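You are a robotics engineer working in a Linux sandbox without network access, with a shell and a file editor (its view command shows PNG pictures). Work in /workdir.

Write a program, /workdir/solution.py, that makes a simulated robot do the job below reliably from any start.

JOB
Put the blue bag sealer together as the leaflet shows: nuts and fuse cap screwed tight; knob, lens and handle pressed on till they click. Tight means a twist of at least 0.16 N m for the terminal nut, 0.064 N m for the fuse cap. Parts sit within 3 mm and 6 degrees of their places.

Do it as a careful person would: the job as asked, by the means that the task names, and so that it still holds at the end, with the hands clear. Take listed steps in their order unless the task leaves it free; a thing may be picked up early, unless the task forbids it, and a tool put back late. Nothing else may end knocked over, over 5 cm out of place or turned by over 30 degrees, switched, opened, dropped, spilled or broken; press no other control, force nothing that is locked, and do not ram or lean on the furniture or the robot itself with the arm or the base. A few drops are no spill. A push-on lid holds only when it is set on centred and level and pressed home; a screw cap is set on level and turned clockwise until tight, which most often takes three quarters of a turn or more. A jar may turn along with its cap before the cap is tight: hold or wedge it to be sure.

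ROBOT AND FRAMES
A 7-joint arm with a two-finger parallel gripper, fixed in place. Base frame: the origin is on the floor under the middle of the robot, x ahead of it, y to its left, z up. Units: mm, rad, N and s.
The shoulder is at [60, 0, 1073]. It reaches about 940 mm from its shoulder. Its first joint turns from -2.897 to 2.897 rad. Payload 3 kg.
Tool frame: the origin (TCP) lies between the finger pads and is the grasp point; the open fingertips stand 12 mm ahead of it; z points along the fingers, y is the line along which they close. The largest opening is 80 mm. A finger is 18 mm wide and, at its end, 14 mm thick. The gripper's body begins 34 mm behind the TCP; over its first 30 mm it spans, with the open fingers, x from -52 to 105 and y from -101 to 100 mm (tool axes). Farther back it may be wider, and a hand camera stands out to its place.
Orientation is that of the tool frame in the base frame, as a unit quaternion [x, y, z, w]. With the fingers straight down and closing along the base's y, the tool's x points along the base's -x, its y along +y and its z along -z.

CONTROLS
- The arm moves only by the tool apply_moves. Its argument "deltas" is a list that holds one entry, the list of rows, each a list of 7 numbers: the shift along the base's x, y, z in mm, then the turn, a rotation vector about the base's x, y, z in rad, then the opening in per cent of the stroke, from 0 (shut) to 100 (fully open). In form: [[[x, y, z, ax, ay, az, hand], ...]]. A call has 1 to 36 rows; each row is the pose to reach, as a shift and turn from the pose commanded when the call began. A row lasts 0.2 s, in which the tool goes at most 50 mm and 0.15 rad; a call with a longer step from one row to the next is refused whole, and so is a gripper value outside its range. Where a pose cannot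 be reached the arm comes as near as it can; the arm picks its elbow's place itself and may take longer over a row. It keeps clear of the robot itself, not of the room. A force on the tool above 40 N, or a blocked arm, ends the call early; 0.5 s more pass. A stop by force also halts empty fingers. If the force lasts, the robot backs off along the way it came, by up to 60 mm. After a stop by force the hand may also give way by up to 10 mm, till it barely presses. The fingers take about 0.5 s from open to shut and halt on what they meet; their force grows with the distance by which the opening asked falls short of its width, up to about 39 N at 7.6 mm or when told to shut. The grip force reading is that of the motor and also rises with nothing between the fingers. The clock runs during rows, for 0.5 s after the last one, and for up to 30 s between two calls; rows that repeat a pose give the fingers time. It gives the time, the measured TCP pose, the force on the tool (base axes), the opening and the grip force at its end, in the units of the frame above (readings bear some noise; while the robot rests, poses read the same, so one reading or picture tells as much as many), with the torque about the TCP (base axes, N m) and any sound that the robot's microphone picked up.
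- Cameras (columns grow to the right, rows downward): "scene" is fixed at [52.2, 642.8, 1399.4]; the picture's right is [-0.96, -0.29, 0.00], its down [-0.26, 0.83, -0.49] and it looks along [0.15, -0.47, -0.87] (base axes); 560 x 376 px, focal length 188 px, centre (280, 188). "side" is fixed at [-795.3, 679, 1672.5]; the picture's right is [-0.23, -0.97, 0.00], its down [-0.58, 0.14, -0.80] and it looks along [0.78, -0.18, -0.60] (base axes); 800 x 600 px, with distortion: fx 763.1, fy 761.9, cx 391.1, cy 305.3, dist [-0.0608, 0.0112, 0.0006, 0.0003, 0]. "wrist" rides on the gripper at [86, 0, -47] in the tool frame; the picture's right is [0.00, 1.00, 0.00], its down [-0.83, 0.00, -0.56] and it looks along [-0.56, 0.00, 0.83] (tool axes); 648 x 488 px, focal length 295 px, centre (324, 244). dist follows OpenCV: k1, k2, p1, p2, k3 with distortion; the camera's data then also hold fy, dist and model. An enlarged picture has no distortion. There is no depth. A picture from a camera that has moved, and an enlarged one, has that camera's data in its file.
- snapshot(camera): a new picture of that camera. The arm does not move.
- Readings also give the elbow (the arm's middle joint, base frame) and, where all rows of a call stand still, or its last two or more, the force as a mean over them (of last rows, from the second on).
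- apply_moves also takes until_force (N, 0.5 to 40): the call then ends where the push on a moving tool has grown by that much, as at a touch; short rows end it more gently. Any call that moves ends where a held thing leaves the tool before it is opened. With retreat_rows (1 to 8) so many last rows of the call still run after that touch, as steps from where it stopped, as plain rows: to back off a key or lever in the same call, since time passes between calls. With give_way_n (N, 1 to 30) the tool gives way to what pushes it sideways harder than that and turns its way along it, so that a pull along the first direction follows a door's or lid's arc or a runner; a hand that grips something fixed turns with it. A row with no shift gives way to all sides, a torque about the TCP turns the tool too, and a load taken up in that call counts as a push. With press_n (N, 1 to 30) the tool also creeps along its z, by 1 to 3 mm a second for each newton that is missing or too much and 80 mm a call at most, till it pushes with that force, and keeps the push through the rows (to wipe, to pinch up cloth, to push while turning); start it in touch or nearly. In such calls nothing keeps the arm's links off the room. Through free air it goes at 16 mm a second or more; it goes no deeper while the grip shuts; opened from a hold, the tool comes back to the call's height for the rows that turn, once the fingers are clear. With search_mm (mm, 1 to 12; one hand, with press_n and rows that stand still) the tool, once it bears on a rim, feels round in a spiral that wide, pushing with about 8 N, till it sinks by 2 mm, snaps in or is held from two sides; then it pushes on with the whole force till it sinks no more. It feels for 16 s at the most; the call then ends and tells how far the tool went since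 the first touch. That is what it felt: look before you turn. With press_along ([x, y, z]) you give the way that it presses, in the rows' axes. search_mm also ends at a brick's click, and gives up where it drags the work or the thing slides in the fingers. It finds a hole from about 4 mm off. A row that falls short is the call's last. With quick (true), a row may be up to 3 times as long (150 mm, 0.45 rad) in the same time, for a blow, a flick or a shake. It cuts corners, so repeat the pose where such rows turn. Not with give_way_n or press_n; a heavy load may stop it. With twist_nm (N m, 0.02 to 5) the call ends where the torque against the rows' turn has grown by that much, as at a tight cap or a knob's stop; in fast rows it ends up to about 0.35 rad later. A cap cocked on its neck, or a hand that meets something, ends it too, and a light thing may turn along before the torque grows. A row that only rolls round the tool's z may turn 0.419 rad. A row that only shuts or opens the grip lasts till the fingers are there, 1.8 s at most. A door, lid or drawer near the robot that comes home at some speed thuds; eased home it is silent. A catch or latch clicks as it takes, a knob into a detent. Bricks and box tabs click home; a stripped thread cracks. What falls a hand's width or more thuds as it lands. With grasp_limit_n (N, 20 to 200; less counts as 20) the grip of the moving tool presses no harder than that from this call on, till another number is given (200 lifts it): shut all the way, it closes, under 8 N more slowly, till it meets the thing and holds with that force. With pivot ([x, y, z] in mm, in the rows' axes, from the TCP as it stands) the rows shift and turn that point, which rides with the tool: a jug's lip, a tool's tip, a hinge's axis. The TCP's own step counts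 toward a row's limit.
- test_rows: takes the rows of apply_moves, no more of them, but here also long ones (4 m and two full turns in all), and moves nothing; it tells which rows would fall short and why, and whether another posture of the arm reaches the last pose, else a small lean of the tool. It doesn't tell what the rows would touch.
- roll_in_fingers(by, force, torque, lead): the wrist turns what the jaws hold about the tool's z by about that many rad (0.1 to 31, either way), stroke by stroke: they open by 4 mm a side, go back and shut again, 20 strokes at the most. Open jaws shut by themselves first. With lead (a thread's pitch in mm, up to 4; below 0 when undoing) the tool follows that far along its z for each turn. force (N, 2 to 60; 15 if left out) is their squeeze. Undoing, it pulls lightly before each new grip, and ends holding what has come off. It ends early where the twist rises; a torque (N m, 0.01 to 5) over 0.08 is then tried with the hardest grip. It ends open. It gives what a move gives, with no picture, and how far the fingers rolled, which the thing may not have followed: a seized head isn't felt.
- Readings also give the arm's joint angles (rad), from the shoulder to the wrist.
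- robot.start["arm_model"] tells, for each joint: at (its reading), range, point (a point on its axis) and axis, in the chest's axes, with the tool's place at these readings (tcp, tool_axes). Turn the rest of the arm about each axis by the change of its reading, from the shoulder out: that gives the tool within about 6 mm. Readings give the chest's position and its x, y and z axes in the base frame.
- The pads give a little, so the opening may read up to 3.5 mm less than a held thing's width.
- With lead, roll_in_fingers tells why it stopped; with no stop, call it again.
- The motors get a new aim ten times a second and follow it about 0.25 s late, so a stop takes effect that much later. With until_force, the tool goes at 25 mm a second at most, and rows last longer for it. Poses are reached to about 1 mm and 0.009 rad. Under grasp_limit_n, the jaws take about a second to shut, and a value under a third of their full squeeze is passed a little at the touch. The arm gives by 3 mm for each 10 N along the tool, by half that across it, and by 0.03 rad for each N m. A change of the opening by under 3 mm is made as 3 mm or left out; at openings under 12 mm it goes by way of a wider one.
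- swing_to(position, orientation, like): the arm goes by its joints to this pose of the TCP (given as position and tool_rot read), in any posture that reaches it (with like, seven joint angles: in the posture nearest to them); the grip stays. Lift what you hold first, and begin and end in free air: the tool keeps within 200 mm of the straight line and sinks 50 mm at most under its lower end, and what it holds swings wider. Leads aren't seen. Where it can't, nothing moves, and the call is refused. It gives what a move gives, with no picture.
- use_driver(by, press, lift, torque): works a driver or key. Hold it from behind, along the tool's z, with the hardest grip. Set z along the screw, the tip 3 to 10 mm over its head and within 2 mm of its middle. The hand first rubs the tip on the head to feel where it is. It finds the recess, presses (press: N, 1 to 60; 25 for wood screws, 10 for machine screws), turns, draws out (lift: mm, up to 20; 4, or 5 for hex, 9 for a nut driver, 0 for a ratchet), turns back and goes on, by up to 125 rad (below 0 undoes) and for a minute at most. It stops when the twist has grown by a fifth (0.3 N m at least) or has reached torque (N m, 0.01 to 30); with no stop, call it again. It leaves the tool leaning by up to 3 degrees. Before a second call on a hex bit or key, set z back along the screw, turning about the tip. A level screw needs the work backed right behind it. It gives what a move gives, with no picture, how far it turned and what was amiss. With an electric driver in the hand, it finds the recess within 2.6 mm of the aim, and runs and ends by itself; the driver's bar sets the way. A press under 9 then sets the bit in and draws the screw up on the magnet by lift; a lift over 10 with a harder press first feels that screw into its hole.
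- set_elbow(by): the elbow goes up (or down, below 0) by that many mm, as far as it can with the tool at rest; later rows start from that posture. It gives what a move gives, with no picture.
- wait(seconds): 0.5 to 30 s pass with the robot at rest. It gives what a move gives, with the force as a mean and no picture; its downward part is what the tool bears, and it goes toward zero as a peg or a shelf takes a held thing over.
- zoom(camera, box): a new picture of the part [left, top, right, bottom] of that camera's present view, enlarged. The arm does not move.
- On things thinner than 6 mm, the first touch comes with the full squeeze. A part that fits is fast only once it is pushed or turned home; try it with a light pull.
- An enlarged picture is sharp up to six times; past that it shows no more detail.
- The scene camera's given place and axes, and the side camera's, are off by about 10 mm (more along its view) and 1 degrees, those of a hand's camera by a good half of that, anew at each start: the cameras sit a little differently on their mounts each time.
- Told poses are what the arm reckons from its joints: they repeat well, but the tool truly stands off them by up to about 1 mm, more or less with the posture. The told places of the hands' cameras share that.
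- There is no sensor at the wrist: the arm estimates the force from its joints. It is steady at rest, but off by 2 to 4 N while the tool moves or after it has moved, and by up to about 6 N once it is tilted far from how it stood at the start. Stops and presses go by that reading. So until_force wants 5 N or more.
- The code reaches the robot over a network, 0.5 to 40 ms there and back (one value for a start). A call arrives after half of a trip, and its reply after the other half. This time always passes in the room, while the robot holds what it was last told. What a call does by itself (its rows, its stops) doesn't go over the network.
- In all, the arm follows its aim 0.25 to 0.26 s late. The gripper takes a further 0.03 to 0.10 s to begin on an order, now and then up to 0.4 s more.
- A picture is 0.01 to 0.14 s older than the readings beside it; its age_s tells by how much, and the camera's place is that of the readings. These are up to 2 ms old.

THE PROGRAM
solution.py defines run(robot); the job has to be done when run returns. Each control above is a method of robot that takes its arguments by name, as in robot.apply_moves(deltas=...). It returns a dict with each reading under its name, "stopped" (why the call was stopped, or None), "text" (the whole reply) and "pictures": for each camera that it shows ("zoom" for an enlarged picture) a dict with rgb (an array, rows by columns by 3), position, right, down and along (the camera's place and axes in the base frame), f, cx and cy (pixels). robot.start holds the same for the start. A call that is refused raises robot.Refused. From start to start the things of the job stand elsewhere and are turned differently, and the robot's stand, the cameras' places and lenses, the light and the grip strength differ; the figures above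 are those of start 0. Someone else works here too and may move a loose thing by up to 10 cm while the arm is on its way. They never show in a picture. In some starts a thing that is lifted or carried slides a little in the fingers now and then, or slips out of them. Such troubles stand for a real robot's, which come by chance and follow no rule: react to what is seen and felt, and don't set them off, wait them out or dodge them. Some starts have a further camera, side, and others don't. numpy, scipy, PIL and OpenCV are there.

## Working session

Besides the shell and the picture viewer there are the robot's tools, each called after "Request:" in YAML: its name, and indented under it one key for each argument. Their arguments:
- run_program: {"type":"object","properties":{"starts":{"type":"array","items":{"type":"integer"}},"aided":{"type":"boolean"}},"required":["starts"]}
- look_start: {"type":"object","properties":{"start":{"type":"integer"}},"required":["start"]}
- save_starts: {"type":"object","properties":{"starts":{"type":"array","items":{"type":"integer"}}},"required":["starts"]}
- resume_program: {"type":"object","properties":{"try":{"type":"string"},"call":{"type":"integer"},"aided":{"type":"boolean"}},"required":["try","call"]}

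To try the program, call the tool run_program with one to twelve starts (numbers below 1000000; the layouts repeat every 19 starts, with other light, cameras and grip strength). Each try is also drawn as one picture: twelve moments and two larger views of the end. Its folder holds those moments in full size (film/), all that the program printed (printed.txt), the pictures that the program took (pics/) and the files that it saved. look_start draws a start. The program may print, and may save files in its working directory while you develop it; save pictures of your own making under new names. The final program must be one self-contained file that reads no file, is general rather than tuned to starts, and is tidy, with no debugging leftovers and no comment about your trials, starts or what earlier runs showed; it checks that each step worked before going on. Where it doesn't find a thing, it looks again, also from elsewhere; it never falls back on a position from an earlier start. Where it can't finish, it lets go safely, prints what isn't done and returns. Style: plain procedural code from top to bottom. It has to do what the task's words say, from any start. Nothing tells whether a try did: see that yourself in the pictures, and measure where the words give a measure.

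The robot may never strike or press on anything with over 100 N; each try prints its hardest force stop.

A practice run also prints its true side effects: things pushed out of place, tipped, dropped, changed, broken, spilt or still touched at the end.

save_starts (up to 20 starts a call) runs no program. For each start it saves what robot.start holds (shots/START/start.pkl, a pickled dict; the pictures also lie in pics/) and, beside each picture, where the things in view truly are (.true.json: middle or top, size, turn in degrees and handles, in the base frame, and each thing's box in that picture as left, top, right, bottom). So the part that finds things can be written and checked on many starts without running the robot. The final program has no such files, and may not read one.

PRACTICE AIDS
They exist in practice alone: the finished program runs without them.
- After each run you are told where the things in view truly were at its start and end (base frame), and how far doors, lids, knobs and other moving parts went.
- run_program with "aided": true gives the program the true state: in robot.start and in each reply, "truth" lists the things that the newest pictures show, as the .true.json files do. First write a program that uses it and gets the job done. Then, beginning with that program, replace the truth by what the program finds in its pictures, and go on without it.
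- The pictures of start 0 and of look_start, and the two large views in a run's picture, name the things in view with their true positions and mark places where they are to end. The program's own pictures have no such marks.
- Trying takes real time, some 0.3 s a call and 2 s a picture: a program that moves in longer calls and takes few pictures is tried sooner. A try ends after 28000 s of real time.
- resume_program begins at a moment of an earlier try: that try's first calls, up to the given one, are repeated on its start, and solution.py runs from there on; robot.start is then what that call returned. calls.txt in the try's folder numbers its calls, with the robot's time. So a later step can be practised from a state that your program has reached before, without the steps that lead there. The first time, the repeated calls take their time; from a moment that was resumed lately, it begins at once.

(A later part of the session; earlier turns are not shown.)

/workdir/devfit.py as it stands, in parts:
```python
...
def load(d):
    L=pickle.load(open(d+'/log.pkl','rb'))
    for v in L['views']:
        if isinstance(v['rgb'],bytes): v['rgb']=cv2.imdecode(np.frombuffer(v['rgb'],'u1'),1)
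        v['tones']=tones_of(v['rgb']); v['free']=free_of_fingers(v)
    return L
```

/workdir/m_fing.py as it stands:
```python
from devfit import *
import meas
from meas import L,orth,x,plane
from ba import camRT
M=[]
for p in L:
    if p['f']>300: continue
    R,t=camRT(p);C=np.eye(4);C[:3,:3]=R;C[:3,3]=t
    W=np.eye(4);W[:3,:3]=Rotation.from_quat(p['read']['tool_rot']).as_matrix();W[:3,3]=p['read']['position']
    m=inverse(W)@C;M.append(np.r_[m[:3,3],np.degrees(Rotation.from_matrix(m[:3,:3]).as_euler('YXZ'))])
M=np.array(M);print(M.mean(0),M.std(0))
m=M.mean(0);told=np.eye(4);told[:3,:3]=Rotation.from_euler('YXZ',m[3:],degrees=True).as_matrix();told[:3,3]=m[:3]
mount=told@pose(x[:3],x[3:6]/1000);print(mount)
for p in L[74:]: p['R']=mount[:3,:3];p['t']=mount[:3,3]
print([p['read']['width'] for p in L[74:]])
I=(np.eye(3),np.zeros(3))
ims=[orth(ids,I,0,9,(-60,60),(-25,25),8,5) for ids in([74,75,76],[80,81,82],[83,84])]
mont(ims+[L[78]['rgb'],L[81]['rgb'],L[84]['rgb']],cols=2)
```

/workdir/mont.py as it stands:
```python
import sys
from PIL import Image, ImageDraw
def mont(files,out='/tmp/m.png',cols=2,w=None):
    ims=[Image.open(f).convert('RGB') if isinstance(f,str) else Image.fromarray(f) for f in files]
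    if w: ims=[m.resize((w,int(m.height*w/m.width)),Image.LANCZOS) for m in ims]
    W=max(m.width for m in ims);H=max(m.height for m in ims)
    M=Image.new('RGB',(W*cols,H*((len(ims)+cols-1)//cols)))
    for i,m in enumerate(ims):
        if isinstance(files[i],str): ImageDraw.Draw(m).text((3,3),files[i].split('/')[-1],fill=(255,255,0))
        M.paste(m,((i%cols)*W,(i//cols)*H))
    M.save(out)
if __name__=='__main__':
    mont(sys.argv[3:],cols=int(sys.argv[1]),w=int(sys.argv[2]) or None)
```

```bash
cd /workdir && cat src/00*.py src/10_geometry.py src/20_edges.py
```

```text
import cv2
import numpy as np
from scipy.optimize import least_squares
from scipy.spatial.transform import Rotation


# ---------------------------------------------------------------- poses (4 x 4 matrices, mm and rad)

def pose(shift=(0, 0, 0), turn=(0, 0, 0)):
    T = np.eye(4)
    T[:3, :3] = Rotation.from_rotvec(turn).as_matrix()
    T[:3, 3] = shift
    return T


def level_pose(place, yaw):
    return pose(place, (0, 0, yaw))


def inverse(T):
    return np.linalg.inv(T)


def apply(T, points):
    return np.asarray(points, float) @ T[:3, :3].T + T[:3, 3]


def yaw_of(T):
    return np.arctan2(T[1, 0], T[0, 0])


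def turn_of(T):
    return Rotation.from_matrix(T[:3, :3]).as_rotvec()


def wrap(angle):
    return (angle + np.pi) % (2 * np.pi) - np.pi


def unit(vectors):
    return vectors / np.maximum(np.linalg.norm(vectors, axis=-1, keepdims=True), 1e-9)


# ---------------------------------------------------------------- outlines of shapes
# A shape is a list of edges ("line", "ring", "flank") and of solids that hide edges ("box", "rod").

def line(a, b):
    return [("line", np.array(a, float), np.array(b, float))]


def ring(centre, radius, axis=2):
    return [("ring", np.array(centre, float), radius, axis)]


def solid_box(low, high):
    return [("box", np.array(low, float), np.array(high, float))]


def solid_rod(foot, radius, length, axis=2):
    return [("rod", np.array(foot, float), radius, length, axis)]


def flank(foot, radius, length, axis=2):
    foot = np.array(foot, float)
    return [("flank", foot, foot + length * np.eye(3)[axis], radius)]


def rod(foot, radius, length, axis=2, bevel=(0, 0)):
    """A cylinder whose top is bevelled by (width, height)."""
    top = np.array(foot, float) + length * np.eye(3)[axis]
    shape = flank(foot, radius, length - bevel[1], axis) + solid_rod(foot, radius, length - bevel[1], axis)
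    shape += ring(foot, radius, axis) + ring(top - bevel[1] * np.eye(3)[axis], radius, axis)
    if bevel[1]:
        shape += ring(top, radius - bevel[0], axis) + solid_rod(foot, radius - bevel[0], length, axis)
    return shape


def block(low, high, fillet=0.0):
    """A box, with sharp or rounded edges."""
    low, high = np.array(low, float) + fillet, np.array(high, float) - fillet
    shape = [] if fillet else solid_box(low, high)
    for axis in range(3):
        if fillet:
            shape += solid_box(low - fillet * np.eye(3)[axis], high + fillet * np.eye(3)[axis])
        for first in (low, high):
            for second in (low, high):
                a = low.copy()
                a[(axis + 1) % 3], a[(axis + 2) % 3] = first[(axis + 1) % 3], second[(axis + 2) % 3]
                length = high[axis] - low[axis]
                shape += flank(a, fillet, length, axis) if fillet else line(a, a + length * np.eye(3)[axis])
    return shape


def outline(shape, eye, step):
    """Points on the edges as seen from the eye, their directions and the number of their edge."""
    points, ways, owners = [], [], []
    for number, (kind, start, *rest) in enumerate(shape):
        if kind == "ring":
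            radius, axis = rest
            count = max(12, int(2 * np.pi * radius / step))
            angle = (np.arange(count) + 0.5) * 2 * np.pi / count
            a, b = np.eye(3)[(axis + 1) % 3], np.eye(3)[(axis + 2) % 3]
            P = start + radius * (np.outer(np.cos(angle), a) + np.outer(np.sin(angle), b))
            D = np.outer(-np.sin(angle), a) + np.outer(np.cos(angle), b)
        elif kind in ("line", "flank"):
            span = rest[0] - start
            count = int(np.clip(np.linalg.norm(span) / step, 2, 50))
            P = start + np.outer((np.arange(count) + 0.5) / count, span)
            way = unit(span)
            if kind == "flank":
                toward = eye - start - way * ((eye - start) @ way)
                sine = min(rest[1] / np.linalg.norm(toward), 0.99)
                ahead, aside = unit(toward) * sine, np.cross(way, unit(toward)) * np.sqrt(1 - sine ** 2)
                P = np.vstack([P + rest[1] * (ahead + aside), P + rest[1] * (ahead - aside)])
            D = np.tile(way, (len(P), 1))
        else:
            continue
        points.append(P)
        ways.append(D)
        owners.append(np.full(len(P), number))
    return np.vstack(points), np.vstack(ways), np.concatenate(owners)


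def hidden(shape, points, eye, margin):
    """Which points have a solid of the shape, grown by the margin, between them and the eye."""
    rays = eye - points
    rays = np.where(np.abs(rays) < 1e-9, 1e-9, rays)
    covered = np.zeros(len(points), bool)
    for kind, start, *rest in shape:
        if kind == "box":
            a, b = (start - margin - points) / rays, (rest[0] + margin - points) / rays
            near, far = np.minimum(a, b).max(axis=1), np.maximum(a, b).min(axis=1)
        elif kind == "rod":
            radius, length, axis = rest
            across = [(axis + 1) % 3, (axis + 2) % 3]
            offset, ray = (points - start)[:, across], rays[:, across]
            square, mixed = (ray ** 2).sum(axis=1), (offset * ray).sum(axis=1)
            root = np.sqrt(np.maximum(mixed ** 2 - square * ((offset ** 2).sum(axis=1) - (radius + margin) ** 2), 0))
            a = (start[axis] - margin - points[:, axis]) / rays[:, axis]
            b = (start[axis] + length + margin - points[:, axis]) / rays[:, axis]
            near = np.maximum((-mixed - root) / square, np.minimum(a, b))
            far = np.minimum((-mixed + root) / square, np.maximum(a, b))
        else:
            continue
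        covered |= (far > np.maximum(near, 0)) & (near < 1)
    return covered


# ---------------------------------------------------------------- fitting a shape to pictures
# A view holds a picture ("rgb", and "tones" for finding edges), its lens ("f", "centre"), the camera's
# pose ("camera") and the shapes that may stand in the way ("screens": pairs of shape and pose).

def tones_of(rgb):
    red, green, blue = cv2.split(cv2.GaussianBlur(rgb.astype(np.float32), (0, 0), 0.8))
    return cv2.merge([(red + 2 * green + blue) / 4, 0.8 * (red - green), 0.7 * (blue - green)])


def project(view, points):
    local = apply(inverse(view["camera"]), points)
    depth = np.maximum(local[..., 2:], 1.0)
    return local[..., :2] / depth * view["f"] + view["centre"]


def in_picture(view, pixels, border=4):
    height, width = view["rgb"].shape[:2]
    return ((pixels > border) & (pixels < (width - 1 - border, height - 1 - border))).all(axis=-1)


def sample(image, pixels):
    pixels = np.asarray(pixels, np.float32)
    values = cv2.remap(image, pixels.reshape(len(pixels), -1, 2), None, cv2.INTER_LINEAR,
                       borderMode=cv2.BORDER_REPLICATE)
    return values.reshape(pixels.shape[:-1] + image.shape[2:])


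def seen_edges(view, shape, T, step, screens=()):
    """The shape's visible edge points (in its own frame), their pixels, and the edges' normals there."""
    eye = view["camera"][:3, 3]
    own_eye = apply(inverse(T), eye)
    points, ways, owners = outline(shape, own_eye, step)
    placed = apply(T, points)
    pixels = project(view, placed)
    along = project(view, apply(T, points + 0.1 * ways)) - pixels
    scale = view["f"] / np.linalg.norm(placed - eye, axis=1)
    keep = in_picture(view, pixels) & (np.linalg.norm(along, axis=1) > 0.02 * scale)
    keep &= ~hidden(shape, points, own_eye, -0.12)
    for other, place in list(view["screens"]) + list(screens):
        back = inverse(place)
        keep &= ~hidden(other, apply(back, placed), apply(back, eye), 0.0)
    along = unit(along[keep])
    return {"view": view, "points": points[keep], "pixels": pixels[keep], "owners": owners[keep],
            "normals": np.c_[-along[:, 1], along[:, 0]], "scale": scale[keep]}


def contrast_across(edges, reach):
    """The picture's contrast at whole-pixel offsets of -reach to reach across each edge point."""
    normals = edges["normals"][:, None, None, :]
    offsets = np.arange(-reach - 1, reach + 2)[None, :, None, None]
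    sideways = np.array([-2.0, -1.0, 0.0, 1.0, 2.0])[None, None, :, None] * normals[..., ::-1] * (1, -1)
    profile = sample(edges["view"]["tones"], edges["pixels"][:, None, None, :] + offsets * normals + sideways)
    profile = profile.mean(axis=2)
    return np.linalg.norm(profile[:, 2:] - profile[:, :-2], axis=2) / 2


def edge_candidates(edges, reach):
    """The three most marked edges across each point: their offsets in pixels and their weights."""
    contrast = contrast_across(edges, reach + 1)
    before, middle, after = contrast[:, :-2], contrast[:, 1:-1], contrast[:, 2:]
    floor = np.maximum(1.5, 0.2 * middle.max(axis=1, keepdims=True))
    strength = np.where((middle >= before) & (middle > after) & (middle > floor), middle, 0)
    offsets = np.arange(-reach, reach + 1) + 0.5 * (after - before) / np.maximum(2 * middle - before - after, 1e-6)
    best = np.argsort(-strength, axis=1)[:, :3]
    strength = np.take_along_axis(strength, best, axis=1)
    return np.take_along_axis(offsets, best, axis=1), strength ** 2 / (strength ** 2 + 16.0)


def edge_motion(edges, T):
    """Pixels that each edge point moves across its edge per mm and rad of the shape's own motion."""
    motion = []
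    for change in np.diag([0.1, 0.1, 0.1, 1e-3, 1e-3, 1e-3]):
        moved = project(edges["view"], apply(T @ pose(change[:3], change[3:]), edges["points"]))
        motion.append(((moved - edges["pixels"]) * edges["normals"]).sum(axis=1) / change.sum())
    return np.array(motion).T


def fit(shape, start, views, freedom, reach=2.0, step=1.5, screens=()):
    """Moves the shape onto the edges in the views. Freedom is the expected error of the start pose
    along and about the shape's own axes, reach the distance in mm over which edges attract it.
    Returns the pose and the share of the outline that lies on an edge."""
    T, share = start, 0.0
    stiffness = 1 / np.maximum(np.array(freedom, float), 1e-6) ** 2
    for width in np.geomspace(reach, 0.25, 5):
        found = []
        for view in views:
            edges = seen_edges(view, shape, T, step, screens)
            if len(edges["points"]):
                spread = np.maximum(width * edges["scale"], 1.0)
                found.append((*edge_candidates(edges, int(1.5 * np.median(spread)) + 2), edge_motion(edges, T),
                              spread, np.hypot(0.6, 0.15 * edges["scale"])))
        if not found:
            return start, 0.0
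        offsets, strength, motion, spread, noise = (np.concatenate(part) for part in zip(*found))
        gone = inverse(start) @ T
        gone, change = np.r_[gone[:3, 3], turn_of(gone)], np.zeros(6)
        for _ in range(6):
            gap = offsets - (motion @ change)[:, None]
            weight = strength * np.exp(-(gap / spread[:, None]) ** 2)
            weight /= (weight.sum(axis=1, keepdims=True) + 0.2) * (4 * noise[:, None] ** 2)
            change = np.linalg.solve(motion.T @ (motion * weight.sum(axis=1)[:, None]) + np.diag(stiffness),
                                     motion.T @ (weight * offsets).sum(axis=1) - stiffness * gone)
        T = T @ pose(change[:3], change[3:])
        share = float(np.mean((strength * (np.abs(gap) < 1.5 * noise[:, None])).max(axis=1)))
    return T, share


def edge_field(view, spread):
    """How clearly edges run, and which way (as a doubled angle), within about so many pixels of each pixel."""
    tones = cv2.GaussianBlur(view["tones"], (0, 0), 0.5 + 0.25 * spread)
    dx, dy = (cv2.Sobel(tones, cv2.CV_32F, *order, scale=(1 + 0.4 * spread) / 8) for order in ((1, 0), (0, 1)))
    xx, yy, xy = (cv2.GaussianBlur(product.sum(axis=2), (0, 0), 0.6 * spread) for product in (dx * dx, dy * dy, dx * dy))
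    return np.dstack([xx - yy, 2 * xy]) / (xx + yy + 12.0)[..., None]


def scan(shape, start, views, span, cell, turns=((0, 0, 0),), screens=()):
    """Tries the shape on a grid of shifts up to span along its own axes, for each turn; returns the best pose."""
    axes = [np.arange(-np.ceil(half / cell), np.ceil(half / cell) + 1) * cell for half in span]
    shifts = np.array(np.meshgrid(*axes)).reshape(3, -1).T @ start[:3, :3].T
    fields, best = {}, (-np.inf, start)
    for turn in turns:
        T, score = start @ pose(turn=turn), np.zeros(len(shifts))
        for number, view in enumerate(views):
            edges = seen_edges(view, shape, T, 1.5, screens)
            if len(edges["points"]) < 8:
                continue
            if number not in fields:
                fields[number] = edge_field(view, max(1.0, 0.6 * cell * np.median(edges["scale"])))
            some = slice(None, None, 1 + len(edges["points"]) // 250)
            across, along = edges["normals"][some].T
            pixels = project(view, apply(T, edges["points"][some])[:, None] + shifts)
            field = sample(fields[number], pixels) * in_picture(view, pixels)[..., None]
            score += (field[..., 0].T @ (across ** 2 - along ** 2) + field[..., 1].T @ (2 * across * along)) / len(across)
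        if score.max() > best[0]:
            best = (score.max(), pose(shifts[score.argmax()]) @ T)
    return best[1]
cat: 'src/00*.py': No such file or directory
```

```bash
cd /workdir && cat src/30_shapes.py src/32_calib.py src/40_robot.py dev/survey.py devfit.py
```

```text
# ---------------------------------------------------------------- the sealer's parts
# The case's frame: x from the hinge to the free end, y from the controls to the back, z up from the counter.
# Every part has its origin in the middle of its underside; the hinge pin in the middle of its head.

DECK = 60.0
STRIP_Y = 12.0
STUD_X = (-75.0, 145.0)
STRIP_X = 35.0
RAIL_Y = (STRIP_Y + 21.5, STRIP_Y - 21.5)
CONTROL_Y = -36.0
FUSE_X, TIMER_X, LAMP_X = -60.0, 35.0, 115.0
HINGE_X, HINGE_Z = -138.0, 96.0
TAB_X = 109.8


def case_shape():
    shape = block((-165, -52.5, 5), (165, 52.5, DECK + 0.2), 4.2)
    for x in STUD_X:
        shape += rod((x, STRIP_Y, DECK), 2.8, 20, bevel=(0.8, 0.8))
    for x in (STRIP_X - 60, STRIP_X + 60):
        for y in RAIL_Y:
            shape += rod((x, y, DECK), 1.95, 12.1, bevel=(0.8, 0.8))
    shape += rod((FUSE_X, CONTROL_Y, DECK + 0.2), 7.5, 18) + ring((FUSE_X, CONTROL_Y, DECK + 18.2), 4.5)
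    shape += ring((TIMER_X, CONTROL_Y, DECK + 2.2), 7) + rod((TIMER_X, CONTROL_Y, DECK + 2.2), 2.9, 10.9, bevel=(0.8, 0.8))
    shape += ring((LAMP_X, CONTROL_Y, DECK + 1.1), 9.1) + rod((LAMP_X, CONTROL_Y, DECK + 1.1), 4, 8.8, bevel=(1, 1))
    for y in (STRIP_Y - 22.7, STRIP_Y + 18.9):
        shape += block((HINGE_X - 19.9, y, DECK + 0.2), (HINGE_X + 19.9, y + 3.8, 110))
        shape += ring((HINGE_X, y, HINGE_Z), 3.75, 1)
    return shape + solid_box((HINGE_X - 18, STRIP_Y - 19, DECK), (HINGE_X + 18, STRIP_Y + 19, 82))


def drilled_strip(length, width, height, pitch, bore):
    return (block((-length / 2, -width / 2, 0), (length / 2, width / 2, height))
            + ring((-pitch / 2, 0, height), bore / 2) + ring((pitch / 2, 0, height), bore / 2))


def element_shape():
    shape = block((-102, -3, 0), (102, 3, 1))
    for x in (-110, 110):
        shape += block((x - 8, -8, 0), (x + 8, 8, 1)) + ring((x, 0, 1), 3.5)
    return shape


def arm_shape():
    return (block((-149.8, -17.9, 0), (-126.2, 17.9, 35)) + block((-126.2, -18, 15), (150, 18, 35), 2.3)
            + ring((HINGE_X, -17.9, 25), 3.6, 1) + ring((HINGE_X, 17.9, 25), 3.6, 1)
            + rod_free_tab() + solid_box((-57, -5.5, 0), (126, 5.5, 15)))


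def rod_free_tab():
    return block((TAB_X - 12, -6, 35), (TAB_X + 12, 6, 42.7))


SHAPES = {
    "case": case_shape(),
    "bar": drilled_strip(240, 22, 8, 220, 7.2),
    "element": element_shape(),
    "nut": rod((0, 0, 3), 11.55, 10) + ring((0, 0, 13), 3.3),
    "cover": block((-95, -14.2, 0), (95, 14.2, 9.7)),
    "rail": drilled_strip(159.8, 13, 9, 120, 5.6),
    "fuse": rod((0, 0, 0), 3.1, 32, bevel=(0.5, 0.5)) + ring((0, 0, 26.3), 3.1) + ring((0, 0, 5.7), 3.1),
    "cap": rod((0, 0, 0), 11.65, 26.9, bevel=(1.15, 2.5)),
    "knob": rod((0, 0, 0), 12.5, 17, bevel=(1.5, 5)),
    "lens": rod((0, 0, 0), 8.5, 13.2, bevel=(1.0, 3.5)),
    "arm": arm_shape(),
    "pin": (ring((0, -7.5, 0), 6.5, 1) + rod((0, -5.2, 0), 8, 12.7, 1) + rod((0, 7.5, 0), 3, 56, 1, bevel=(1.6, 3.7))),
    "handle": block((-36.1, -23, 0), (36.1, 23, 14.2)) + block((-36.1, -23.2, 9), (36.1, 23.2, 19.4), 5),
}


def finger_shape(width):
    shape = []
    for side in (-1, 1):
        for inner, outer, half, back, front in ((0.3, 14.5, 9.8, -7, 11.5), (5, 20, 11, -20, -6), (10, 30, 12, -45, -16)):
            y = sorted((side * (width / 2 + inner), side * (width / 2 + outer)))
            shape += solid_box((-half, y[0], back), (half, y[1], front))
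    return shape


def free_of_fingers(view):
    """A mask of the picture that leaves the fingers out."""
    mask = np.full(view["rgb"].shape[:2], 255, np.uint8)
    fingers, tool = view["screens"][0]
    for _, low, high in fingers:
        corners = np.array(np.meshgrid(*np.c_[low - 2, high + 2])).reshape(3, -1).T
        cv2.fillConvexPoly(mask, cv2.convexHull(project(view, apply(tool, corners)).astype(np.int32)), 0)
    return mask


# ---------------------------------------------------------------- the counter's height and the camera's mount

def plan_view(view, frame, low, high, cell):
    """The picture redrawn as seen square on to the frame's x-y plane, and where it has anything to show."""
    x, y = np.meshgrid(np.arange(low[0], high[0], cell), np.arange(low[1], high[1], cell))
    points = apply(frame, np.dstack([x, y, np.zeros_like(x)]))
    pixels = project(view, points)
    shown = in_picture(view, pixels) & (apply(inverse(view["camera"]), points)[..., 2] > 20)
    shown &= sample(view["free"], pixels) > 254
    return sample(view["rgb"], pixels), shown


def texture_of(rgb):
    grey = np.log(cv2.cvtColor(rgb, cv2.COLOR_RGB2GRAY).astype(np.float32) + 8)
    grey = cv2.GaussianBlur(grey, (0, 0), 0.8) - cv2.GaussianBlur(grey, (0, 0), 12)
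    return np.clip(128 + 200 * grey, 0, 255).astype(np.uint8)


def rays_through(view, pixels):
    local = np.c_[(np.asarray(pixels) - view["centre"]) / view["f"], np.ones(len(pixels))]
    return unit(local @ view["camera"][:3, :3].T)


def counter_height(first, second):
    """The height, well above the floor, at which most of the marks that both views show lie."""
    finder = cv2.SIFT_create(3000, contrastThreshold=0.02)
    (keys_a, marks_a), (keys_b, marks_b) = (finder.detectAndCompute(texture_of(view["rgb"]), view["free"])
                                            for view in (first, second))
    pairs = [a for a, b in cv2.BFMatcher().knnMatch(marks_a, marks_b, k=2) if a.distance < 0.75 * b.distance]
    if len(pairs) < 30:
        return None
    rays_a = rays_through(first, [keys_a[pair.queryIdx].pt for pair in pairs])
    rays_b = rays_through(second, [keys_b[pair.trainIdx].pt for pair in pairs])
    base, across = second["camera"][:3, 3] - first["camera"][:3, 3], np.cross(rays_a, rays_b)
    depth = (np.cross(base, rays_b) * across).sum(axis=1) / np.maximum((across ** 2).sum(axis=1), 1e-9)
    heights = first["camera"][2, 3] + depth * rays_a[:, 2]
    heights = heights[(np.abs(unit(across) @ base) < 6) & (depth > 150) & (depth < 750) & (heights > 300)]
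    if len(heights) < 20:
        return None
    commonest = heights[np.argmax((np.abs(heights[:, None] - heights) < 8).sum(axis=1))]
    return float(np.median(heights[np.abs(heights - commonest) < 12]))


def counter_matches(views, frame, low, high):
    """Marks on the counter that two views share: the views' numbers and the rays in each camera's frame."""
    plans = [plan_view(view, frame, low, high, 1.0) for view in views]
    plans = [(texture_of(rgb), cv2.erode(shown.astype(np.uint8), np.ones((25, 25)))) for rgb, shown in plans]
    matches = []
    for i, (image_a, shown_a) in enumerate(plans):
        for j, (image_b, shown_b) in enumerate(plans[:i]):
            here = cv2.goodFeaturesToTrack(cv2.GaussianBlur(image_a, (0, 0), 1.5), 1000, 0.004, 10,
                                           mask=shown_a & shown_b, blockSize=9)
            if here is None:
                continue
            there = cv2.calcOpticalFlowPyrLK(image_a, image_b, here, None, winSize=(25, 25), maxLevel=2)[0]
            back = cv2.calcOpticalFlowPyrLK(image_b, image_a, there, None, winSize=(25, 25), maxLevel=2)[0]
            for a, b, c in zip(here[:, 0], there[:, 0], back[:, 0]):
                if np.linalg.norm(c - a) > 0.3 or np.linalg.norm(b - a) > 40:
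                    continue
                patches = cv2.getRectSubPix(image_a, (25, 25), a), cv2.getRectSubPix(image_b, (25, 25), b)
                if cv2.matchTemplate(*patches, cv2.TM_CCOEFF_NORMED)[0, 0] > 0.85:
                    rays = [apply(inverse(views[k]["camera"]) @ frame, (*(spot + low), 0)) for k, spot in ((i, a), (j, b))]
                    matches.append([i, j, *rays[0], *rays[1]])
    return np.array(matches).reshape(-1, 8)


def solve_mount(views, matches, guess):
    """The mount's error and the counter's height that make the views agree, and how many marks then do."""
    told = np.array([view["told"] for view in views])

    def misfit(values):
        cameras = told @ pose(values[:3], values[3:6] / 1000)
        spots = []
        for numbers, rays in ((matches[:, 0], matches[:, 2:5]), (matches[:, 1], matches[:, 5:])):
            chosen = cameras[numbers.astype(int)]
            rays = np.einsum("nij,nj->ni", chosen[:, :3, :3], rays)
            spots.append(chosen[:, :2, 3] + rays[:, :2] * ((values[6] - chosen[:, 2, 3]) / rays[:, 2])[:, None])
        return np.r_[(spots[0] - spots[1]).ravel(), values[:6] / 100]

    for scale in (4.0, 1.5, 0.5):
        guess = least_squares(misfit, guess, loss="cauchy", f_scale=scale).x
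    return guess, int((np.linalg.norm(misfit(guess)[:-6].reshape(-1, 2), axis=1) < 0.7).sum())


# ---------------------------------------------------------------- moving the arm
# "job" is a dict with the robot, its last reading, the pose and opening it was last told, and what is known so far.

SHOULDER = np.array([60.0, 0.0, 1073.0])
STROKE = 80.0
FINGERTIP = 12.0


class Trouble(Exception):
    """A step did not work out."""


def hand_pose(place, heading, pitch=0.0):
    """Fingers down, with the camera looking along the heading; pitch turns the camera's view downward."""
    return level_pose(place, heading) @ pose(turn=(0, np.pi + pitch, 0))


def heading_of(T):
    return np.arctan2(-T[0, 1], T[1, 1])


def azimuth_of(place):
    return np.arctan2(place[1] - SHOULDER[1], place[0] - SHOULDER[0])


def wrist_angle(T):
    """The hand's heading against the arm's, counted from the middle of the last joint's range."""
    return wrap(heading_of(T) - azimuth_of(T[:3, 3]) - np.pi / 4)


def tool_pose(job):
    T = pose(job["reading"]["position"])
    T[:3, :3] = Rotation.from_quat(job["reading"]["tool_rot"]).as_matrix()
    return T


def path_between(start, end, pace, turn_pace):
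    """Poses from start to end, turning the way round that the wrist can go."""
    shift = end[:3, 3] - start[:3, 3]
    spin = wrist_angle(end) - wrist_angle(start) + wrap(azimuth_of(end[:3, 3]) - azimuth_of(start[:3, 3]))
    lean = turn_of(inverse(start) @ level_pose((0, 0, 0), -spin) @ end)
    count = max(1, int(np.ceil(max(np.linalg.norm(shift) / pace, np.hypot(spin, np.linalg.norm(lean)) / turn_pace))))
    poses = []
    for share in np.arange(1, count + 1) / count:
        T = level_pose((0, 0, 0), share * spin) @ start @ pose(turn=share * lean)
        T[:3, 3] = start[:3, 3] + share * shift
        poses.append(T)
    return poses


def move(job, *targets, pace=40.0, turn_pace=0.14, rest=1, **options):
    """Goes through the target poses at the pace (mm a row). Returns whether it got there without a stop."""
    poses = []
    for target in targets:
        poses += path_between(poses[-1] if poses else job["aim"], target, pace, turn_pace)
    poses += [poses[-1] if poses else job["aim"]] * rest
    while poses:
        rows = []
        for T in poses[:36]:
            turn = turn_of(T @ inverse(job["aim"]))
            if np.linalg.norm(turn) > 2.8:
                break
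            rows.append([float(value) for value in (*(T[:3, 3] - job["aim"][:3, 3]), *turn, job["opening"])])
        job["reading"] = job["robot"].apply_moves(deltas=[rows], **options)
        if job["reading"]["stopped"]:
            job["aim"] = tool_pose(job)
            return False
        job["aim"], poses = poses[len(rows) - 1], poses[len(rows):]
    return True


def shifted(T, shift):
    return pose(shift) @ T


def set_opening(job, width, rest=3, **options):
    """Opens or shuts the fingers to the width in mm; returns the width they come to."""
    job["opening"] = float(np.clip(100 * width / STROKE, 0, 100))
    move(job, rest=rest, **options)
    return job["reading"]["width"]


# ---------------------------------------------------------------- the hand camera

def told_camera(picture):
    T = pose(picture["position"])
    T[:3, :3] = Rotation.from_matrix(np.c_[picture["right"], picture["down"], picture["along"]]).as_matrix()
    return T


def take_view(job, box=None):
    """A picture from the hand camera, whole or enlarged, with all that is needed to measure in it."""
    if box is None:
        picture = job["robot"].snapshot(camera="wrist")["pictures"]["wrist"]
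    else:
        picture = job["robot"].zoom(camera="wrist", box=[int(round(value)) for value in box])["pictures"]["zoom"]
    told = told_camera(picture)
    tool = told @ inverse(job["told_mount"])
    view = {"rgb": picture["rgb"], "tones": tones_of(picture["rgb"]), "f": picture["f"],
            "centre": np.array([picture["cx"], picture["cy"]]) - 0.5, "told": told, "tool": tool,
            "camera": told @ job["mount_error"], "screens": [(finger_shape(job["reading"]["width"]), tool)]}
    view["free"] = free_of_fingers(view)
    return view


def camera_mount(job):
    return job["told_mount"] @ job["mount_error"]


def viewpoint(job, target, heading, pitch, distance):
    """The hand's pose from which the camera looks straight at the target."""
    T = hand_pose((0, 0, 0), heading, pitch)
    camera = T @ camera_mount(job)
    return shifted(T, target - camera[:3, 3] - distance * camera[:3, 2])


def new_job(robot):
    job = {"robot": robot, "reading": robot.start, "opening": 100.0, "mount_error": np.eye(4)}
    job["aim"] = tool_pose(job)
    job["lens"] = robot.start["pictures"]["wrist"]
    job["told_mount"] = inverse(job["aim"]) @ told_camera(job["lens"])
    return job

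import pickle
def run(robot):
    job=new_job(robot); log=[]
    tr=robot.start['truth']; tr=tr['things'] if isinstance(tr,dict) else tr
    C=[t for t in tr if t['name']=='blue sealer case'][0]; a=np.radians(C['yaw'])
    case=level_pose((*C['centre'][:2],702),a); P=lambda *x: apply(case,x); h=np.pi/2
    def shot(tag,box=None):
        v=take_view(job,box); v['tag']=tag; del v['tones']; v['read']=tool_pose(job); v['width']=job['reading']['width']; log.append(v)
    def go(*T):
        if not move(job,*T): print('STOP',job['reading']['stopped'])
        e=np.linalg.norm(tool_pose(job)[:3,3]-T[-1][:3,3])
        if e>2: print('short',len(log),e)
    az=azimuth_of(job['aim'][:3,3])
    for k,b in enumerate((az,az-np.sign(az)*.3)):
        go(hand_pose(SHOULDER+(380*np.cos(b),380*np.sin(b),-30),b)); shot('h%d'%k)
    go(hand_pose(P(0,-120,280),a+h))
    for tag,tgt,he,pi,di in (('c0',P(0,-70,0),a+h,0,290),('c1',P(0,-80,0),a+h,.45,280),('c2',P(0,-60,0),a+h,-.35,340),('c3',P(0,-90,0),a+.3,0.1,290),
        ('k0',P(300,-80,0),a+.3,.25,280),('k1',P(310,-90,0),a+h,.3,270),('k2',P(310,-60,0),a+2*h-.3,0.1,290),('c4',P(0,-90,0),a+2*h,0.1,290),
        ('s0',P(-360,-70,0),a+2*h,.25,300),('s1',P(-360,-70,0),a+h,.2,290)):
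        go(viewpoint(job,tgt,he,pi,di)); shot(tag)
    set_opening(job,0,5); shot('f',(243,320,405,442))
    z=robot.start['pictures'].get('side')
    pickle.dump(dict(views=log,case=case,told_mount=job['told_mount'],truth=tr),open('log.pkl','wb'))
import numpy as np,cv2,glob,os
for f in sorted(glob.glob('/workdir/src/[1-3]*.py')): exec(compile(open(f).read(),f,'exec'))
from mont import mont
np.set_printoptions(suppress=True,linewidth=200,precision=2)
def overlay(view,shape,T,step=1.0,screens=(),img=None,up=1,col=(255,0,255)):
    im=img if img is not None else cv2.resize((255*(view['rgb']/255)**.7).astype('u1'),None,fx=up,fy=up,interpolation=cv2.INTER_CUBIC)
    e=seen_edges(view,shape,T,step,screens)
    for p in e['pixels']:
        q=((p+.5)*up-.5)*16; cv2.circle(im,(int(q[0]),int(q[1])),8,col,-1,cv2.LINE_AA,4)
    return im
def fitdims(fn,dims,T,views,fixed=(),freedom=(1,1,1,0,0,1),widths=(1.5,1,.6,.4,.3,.25,.25),step=1.0):
    dims=dict(dims); keys=[k for k in dims if k not in fixed]
    for width in widths:
        shape=fn(**dims); rows=[]
        for v in views:
            e=seen_edges(v,shape,T,step)
            if not len(e['points']): continue
            sp=np.maximum(width*e['scale'],1); off,st=edge_candidates(e,int(1.5*np.median(sp))+2)
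            J=[edge_motion(e,T)]
            eye=apply(inverse(T),v['camera'][:3,3]); P0,_,_=outline(shape,eye,step)
            from scipy.spatial import cKDTree
            idx=cKDTree(P0).query(e['points'])[1]
            for k in keys:
                for h in(1e-4,-1e-4):
                    P1,_,_=outline(fn(**{**dims,k:dims[k]+h}),eye,step)
                    if len(P1)==len(P0): break
                if len(P1)!=len(P0): P1=P0
                J.append((((project(v,apply(T,P1[idx]))-e['pixels'])*e['normals']).sum(1)/h)[:,None])
            rows.append((off,st,np.hstack(J),sp,np.hypot(.6,.15*e['scale'])))
        off,st,J,sp,no=(np.concatenate(p) for p in zip(*rows)); ch=np.zeros(J.shape[1])
        K=np.r_[[1e-3 if f else 1e12 for f in freedom],np.full(len(keys),.3)]
        for _ in range(8):
            gap=off-(J@ch)[:,None]; w=st*np.exp(-(gap/sp[:,None])**2); w/=(w.sum(1,keepdims=True)+.2)*no[:,None]**2
            H=J.T@(J*w.sum(1)[:,None])+np.diag(K); ch=np.linalg.solve(H,J.T@(w*off).sum(1))
        T=T@pose(ch[:3],ch[3:6])
        for k,c in zip(keys,ch[6:]): dims[k]+=c
    print({k:round(float(v),2) for k,v in dims.items()},T[:3,3],np.degrees(turn_of(T)),'share %.2f'%np.mean((st*(abs(gap)<1.5*no[:,None])).max(1)))
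    return dims,T
def mkviews(L):
    out=[]
    for p in L:
        C=np.eye(4);C[:3,:3]=p['R'];C[:3,3]=p['t']
        out.append(dict(rgb=p['rgb'],tones=tones_of(p['rgb']),f=p['f'],centre=np.array([p['cx']-.5,p['cy']-.5]),camera=C,screens=[],tag=p['tag']))
    return out
import pickle
def load(d):
    L=pickle.load(open(d+'/log.pkl','rb'))
    for v in L['views']:
        if isinstance(v['rgb'],bytes): v['rgb']=cv2.imdecode(np.frombuffer(v['rgb'],'u1'),1)
        v['tones']=tones_of(v['rgb']); v['free']=free_of_fingers(v)
    return L
```

View /workdir/start0/pics/000_scene.png

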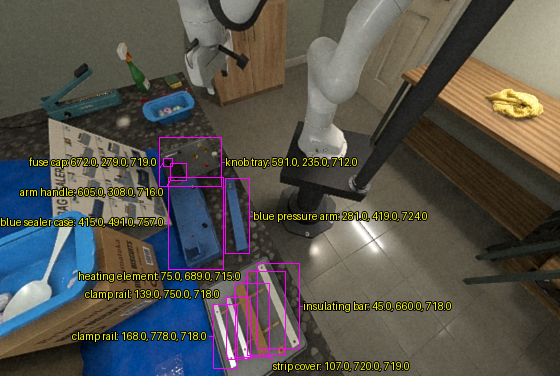

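View /workdir/start0/pics/000_side.png

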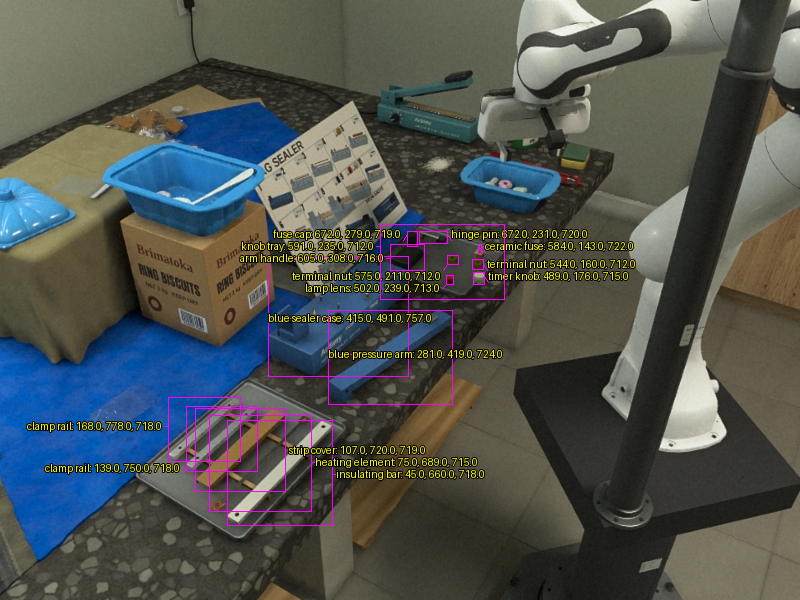

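```bash
cd /workdir && cat t_cal.py m_fing2.py mont.py && ls runs runs/005_start20 && nproc && free -g && cat shots/0/pics/000_scene.true.json | head -c 6000
```

```text
from devfit import *
import time
def padshape():
    return line((9,-8,-6),(9,8,-6))+line((9,-8.3,-5),(9,-8.3,7))+line((9,8.3,-5),(9,8.3,7))+line((9,-12,9.4),(9,12,9.4))+line((-9,-6,-5.6),(-9,6,-5.6))
for d in sorted(glob.glob('runs/005_*')):
    L=load(d);V={v['tag']:v for v in L['views']}
    t=time.time();h=counter_height(V['h0'],V['h1']);print(d,'height',h,'%.1f'%(time.time()-t))
    for tags in(('c0','c1','c2','c3','c4'),('c0','c1','c3','c4'),('c0','c1','c2','c3','c4','k0','k1','k2','s0','s1')):
        vs=[V[k] for k in tags]; x=np.r_[np.zeros(6),h]; t=time.time()
        for it in range(2):
            for v in vs: v['camera']=v['told']@pose(x[:3],x[3:6]/1000)
            fr=L['case'].copy();fr[2,3]=x[6]
            m=counter_matches(vs,fr,np.array([-600,-240]),(560,80)); x,n=solve_mount(vs,m,x)
        E=pose(x[:3],x[3:6]/1000)
        f=V['f'];f['camera']=f['told']@E;f['screens']=[]
        T,sh=fit(padshape(),f['tool'],[f],(0,2,2,0,0,0),step=.5)
        print('   ',x,n,len(m),'%.1fs'%(time.time()-t),'finger',(inverse(f['tool'])@T)[:3,3],round(sh,2))
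    pickle.dump(x,open(d+'/cal.pkl','wb'))
from devfit import *
from meas import L,x
import meas
exec(open('m_fing.py').read().split("print([p['read']")[0].split('from ba import camRT')[1].replace('M=[]','from ba import camRT\nM=[]'))
V=mkviews(L[74:])
def fing(w,a,b,zt,zc,r,xf,k,xb,zb,c):
    s=[]
    for g in(-1,1):
        y=lambda d:g*(w/2+d)
        s+=line((xf,y(a),zt+1),(xf,y(a),6))+line((xf,y(b),zt+1),(xf,y(b),6))+line((xf,y(1.5),zt),(xf,y(a),zt))
        s+=line((xf,y(1),zc),(xf,y(b-1),zc))+line((xb,y(1),zb),(xb,y(c),zb))+line((xf-1,y(k),zt),(xb+1,y(c),zb))
    return s
ims=[]
for w,ids in((80,(1,2)),(48,(4,5)),(24,(7,8)),(0,(10,))):
    vs=[V[i] for i in ids]
    d=dict(w=w,a=8.3,b=13.1,zt=-6,zc=9.45,r=5,xf=9,k=7.2,xb=-9,zb=-5.8,c=7)
    d,T=fitdims(fing,d,np.eye(4),vs,fixed=('w','r','xf','xb'),freedom=(0,1,0,0,0,0),step=.5,widths=(.8,.5,.3,.25))
    ims+=[overlay(v,fing(**d),T,.5) for v in vs[:1]]
mont(ims,cols=4,w=486)
import sys
from PIL import Image, ImageDraw
def mont(files,out='/tmp/m.png',cols=2,w=None):
    ims=[Image.open(f).convert('RGB') if isinstance(f,str) else Image.fromarray(f) for f in files]
    if w: ims=[m.resize((w,int(m.height*w/m.width)),Image.LANCZOS) for m in ims]
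    W=max(m.width for m in ims);H=max(m.height for m in ims)
    M=Image.new('RGB',(W*cols,H*((len(ims)+cols-1)//cols)))
    for i,m in enumerate(ims):
        if isinstance(files[i],str): ImageDraw.Draw(m).text((3,3),files[i].split('/')[-1],fill=(255,255,0))
        M.paste(m,((i%cols)*W,(i//cols)*H))
    M.save(out)
if __name__=='__main__':
    mont(sys.argv[3:],cols=int(sys.argv[1]),w=int(sys.argv[2]) or None)
runs:
002_start6
003_start0
004_start0
005_start20
005_start22
005_start29
005_start34
005_start35
005_start37

runs/005_start20:
cal.pkl
calls.txt
film
film.png
log.pkl
pics
printed.txt
solution.py
2
               total        used        free      shared  buff/cache   available
Mem:               3           0           3           0           0           3
Swap:              0           0           0
{"time_s": 0.0, "things": [{"name": "blue sealer case", "centre": [415.0, 491.0, 757.0], "size": [330.0, 105.0, 110.0], "yaw": -47.0, "tilt": 0, "foot_top_z": [702.0, 812.0], "box": [168, 177, 223, 269]}, {"name": "insulating bar", "centre": [45.0, 660.0, 718.0], "size": [240.0, 22.0, 8.0], "yaw": -46.0, "tilt": 0, "foot_top_z": [714.0, 722.0], "box": [257, 263, 299, 348]}, {"name": "heating element", "centre": [75.0, 689.0, 715.0], "size": [236.0, 16.0, 1.0], "yaw": -46.0, "tilt": 0, "foot_top_z": [714.0, 715.0], "box": [247, 271, 285, 355]}, {"name": "clamp rail", "centre": [139.0, 750.0, 718.0], "size": [160.0, 13.0, 9.0], "yaw": -46.0, "tilt": 0, "foot_top_z": [714.0, 723.0], "box": [226, 297, 250, 359]}, {"name": "clamp rail", "centre": [168.0, 778.0, 718.0], "size": [160.0, 13.0, 9.0], "yaw": -46.0, "tilt": 0, "foot_top_z": [714.0, 723.0], "box": [213, 304, 237, 368]}, {"name": "strip cover", "centre": [107.0, 720.0, 719.0], "size": [190.0, 28.0, 10.0], "yaw":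 -46.0, "tilt": 0, "foot_top_z": [714.0, 724.0], "box": [235, 283, 269, 357]}, {"name": "ceramic fuse", "centre": [584.0, 143.0, 722.0], "size": [6.0, 6.0, 32.0], "yaw": -45.0, "tilt": 0, "foot_top_z": [706.0, 738.0]}, {"name": "blue pressure arm", "centre": [281.0, 419.0, 724.0], "size": [300.0, 36.0, 45.0], "yaw": -58.0, "tilt": 0, "foot_top_z": [702.0, 747.0], "box": [225, 178, 249, 253]}, {"name": "hinge pin", "centre": [672.0, 231.0, 720.0], "size": [16.0, 16.0, 71.0], "yaw": -45.0, "tilt": 90, "foot_top_z": [710.0, 730.0]}, {"name": "terminal nut", "centre": [575.0, 211.0, 712.0], "size": [23.0, 22.0, 13.0], "yaw": 85.0, "tilt": 0, "foot_top_z": [706.0, 719.0]}, {"name": "terminal nut", "centre": [544.0, 160.0, 712.0], "size": [23.0, 22.0, 13.0], "yaw": -108.0, "tilt": 0, "foot_top_z": [706.0, 719.0]}, {"name": "fuse cap", "centre": [672.0, 279.0, 719.0], "size": [23.0, 23.0, 27.0], "yaw": -53.0, "tilt": 0, "foot_top_z": [706.0, 733.0], "box": [163, 158, 172, 166]}, {"name": "timer knob", "centre": [489.0, 176.0, 715.0], "size": [25.0, 25.0, 17.0], "yaw": -154.0, "tilt": 0, "foot_top_z": [707.0, 724.0]}, {"name": "lamp lens", "centre": [502.0, 239.0, 713.0], "size": [17.0, 17.0, 15.0], "yaw": 150.0, "tilt": 0, "foot_top_z": [706.0, 721.0]}, {"name": "arm handle", "centre": [605.0, 308.0, 716.0], "size": [72.0, 46.0, 20.0], "yaw": -45.0, "tilt": 0, "foot_top_z": [706.0, 725.0], "box": [170, 163, 186, 180]}, {"name": "knob tray", "centre": [591.0, 235.0, 712.0], "size": [210.0, 230.0, 20.0], "yaw": -45.0, "tilt": 0, "foot_top_z": [702.0, 722.0], "box": [159, 137, 221, 186]}]}
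```

```bash
cd /workdir && cat > /tmp/v.py <<'E'
from devfit import *
ims=[]
for s in (20,35,37):
    L=load('runs/005_start%d'%s);V={v['tag']:v for v in L['views']}
    ims+=[V[k]['rgb'] for k in ('h0','c0','k1','s1')]
mont(ims,cols=4,w=486)
E
PYTHONPATH=. python3 /tmp/v.py; cat runs/005_start20/calls.txt | head -20; python3 t_cal.py
```

```text
1 2.4 s apply_moves
2 2.4 s snapshot
3 3.7 s apply_moves
4 3.8 s snapshot
5 5.3 s apply_moves
6 6.7 s apply_moves
7 6.7 s snapshot
8 8.3 s apply_moves
9 8.3 s snapshot
10 10.2 s apply_moves
11 10.3 s snapshot
12 13.0 s apply_moves
13 13.1 s snapshot
14 15.6 s apply_moves
15 15.7 s snapshot
16 18.4 s apply_moves
17 18.4 s snapshot
18 21.2 s apply_moves
19 21.2 s snapshot
20 23.6 s apply_moves
runs/005_start20 height 700.0240522999634 0.4
    [  3.77  -0.05   0.94  10.55   2.03  -4.28 702.57] 398 606 1.4s finger [-0.   -0.11  0.23] 0.74
    [  3.68  -0.15   1.96  10.47   2.29  -5.48 702.42] 295 449 1.0s finger [-0.   -0.11  0.84] 0.74
    [  3.94  -0.44   0.24   8.91   1.71  -3.92 702.61] 1011 1455 3.4s finger [0.   0.   0.09] 0.72
runs/005_start22 height 724.353314258037 0.3
    [  2.05   3.82  14.41  -2.08  -6.5   -9.65 702.39] 553 785 1.4s finger [-0.   -1.23  0.72] 0.79
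    [  1.99   3.76  15.53  -2.76  -6.25 -11.64 702.88] 401 552 0.9s finger [-0.   -1.22  1.26] 0.59
    [  1.66   3.75  12.85  -2.77  -5.31  -7.72 702.3 ] 1006 1715 4.0s finger [ 0.   -1.62 -0.01] 0.77
runs/005_start29 height 718.2322783789965 0.6
    [ -3.13  10.85  10.18   3.06  13.06  -6.44 702.67] 502 688 1.4s finger [-0.   -0.25  1.54] 0.59
    [ -3.19  10.99   9.84   2.93  13.24  -6.18 703.18] 358 482 0.9s finger [-0.   -0.3   1.21] 0.6
    [ -2.68  10.53   7.01   2.12  11.33  -2.38 702.34] 1252 1725 3.4s finger [0.   0.03 0.15] 0.8
runs/005_start34 height 714.3838362148279 0.4
    [ -2.5   -0.11  11.01  -1.5    5.81  -5.98 701.74] 349 572 1.6s finger [0.   0.11 1.69] 0.77
    [ -2.6   -0.22   8.01  -1.4    5.88  -4.6  701.26] 267 411 0.9s finger [0.   0.04 0.43] 0.79
    [ -2.67  -0.05   9.37  -1.09   6.22  -6.44 701.6 ] 983 1437 3.1s finger [-0.    0.02  0.92] 0.8
runs/005_start35 height 701.0473158165812 0.3
    [  3.77   2.23   1.7   10.3    4.95  -6.11 702.07] 532 798 1.7s finger [-0.    0.07  0.07] 0.78
    [  3.77   2.26   0.88  10.25   4.97  -4.39 702.11] 448 599 0.9s finger [-0.   -0.   -0.39] 0.77
    [  4.33   1.54   0.71   8.25   2.88  -0.49 701.76] 1156 1833 3.7s finger [0.   0.22 0.06] 0.77
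runs/005_start37 height 718.6737867872432 0.3
    [ -4.84   1.18   5.39  -5.45  15.42  -5.1  703.52] 576 993 1.3s finger [ 0.   -0.96 -1.58] 0.75
    [ -4.74   1.2   13.07  -5.46  15.4   -8.74 702.63] 442 561 1.0s finger [-0.   -0.63  2.63] 0.39
    [ -4.21   0.54   6.41  -7.05  13.88  -2.87 703.11] 1342 2261 3.5s finger [ 0.   -0.54 -0.58] 0.77Traceback (most recent call last):
  File "/tmp/v.py", line 1, in <module>
    from devfit import *
  File "/workdir/devfit.py", line 1, in <module>
    import numpy as np,cv2,glob,os
ModuleNotFoundError: No module named 'cv2'
```

View /tmp/m.png

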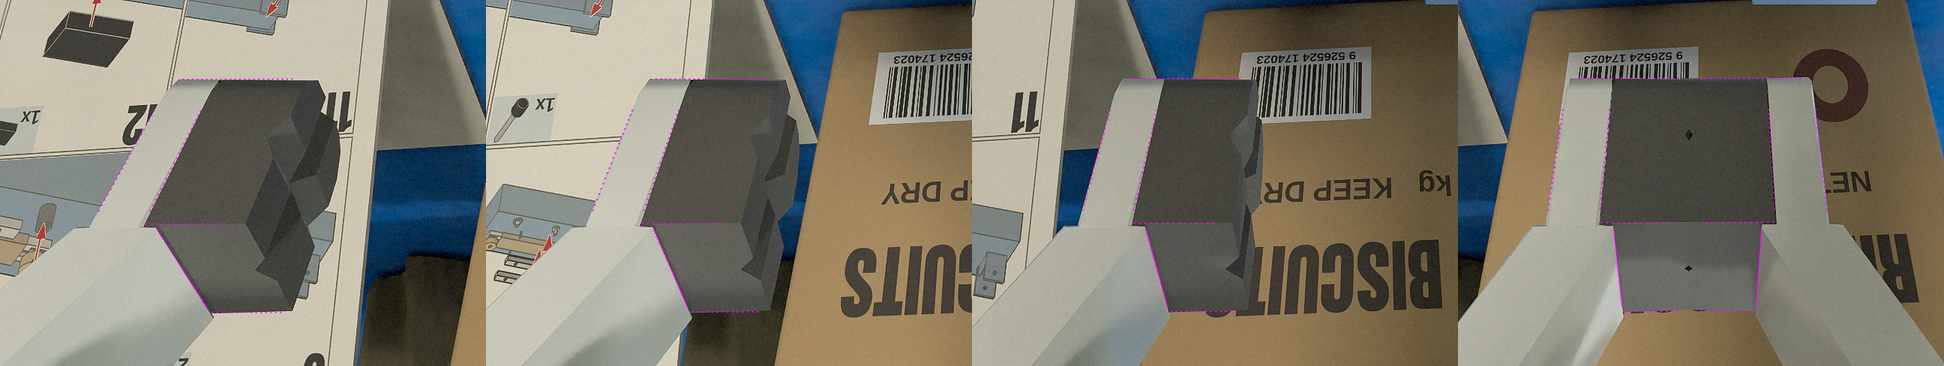

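```bash
cd /workdir && echo $PYTHONPATH && mkdir -p scratch && cat > py <<'E'
#!/bin/bash
cd /workdir; PYTHONPATH=$PYTHONPATH:/workdir exec python3 "$@"
E
chmod +x py; ./py /tmp/v.py
```

```text
(no output)
```

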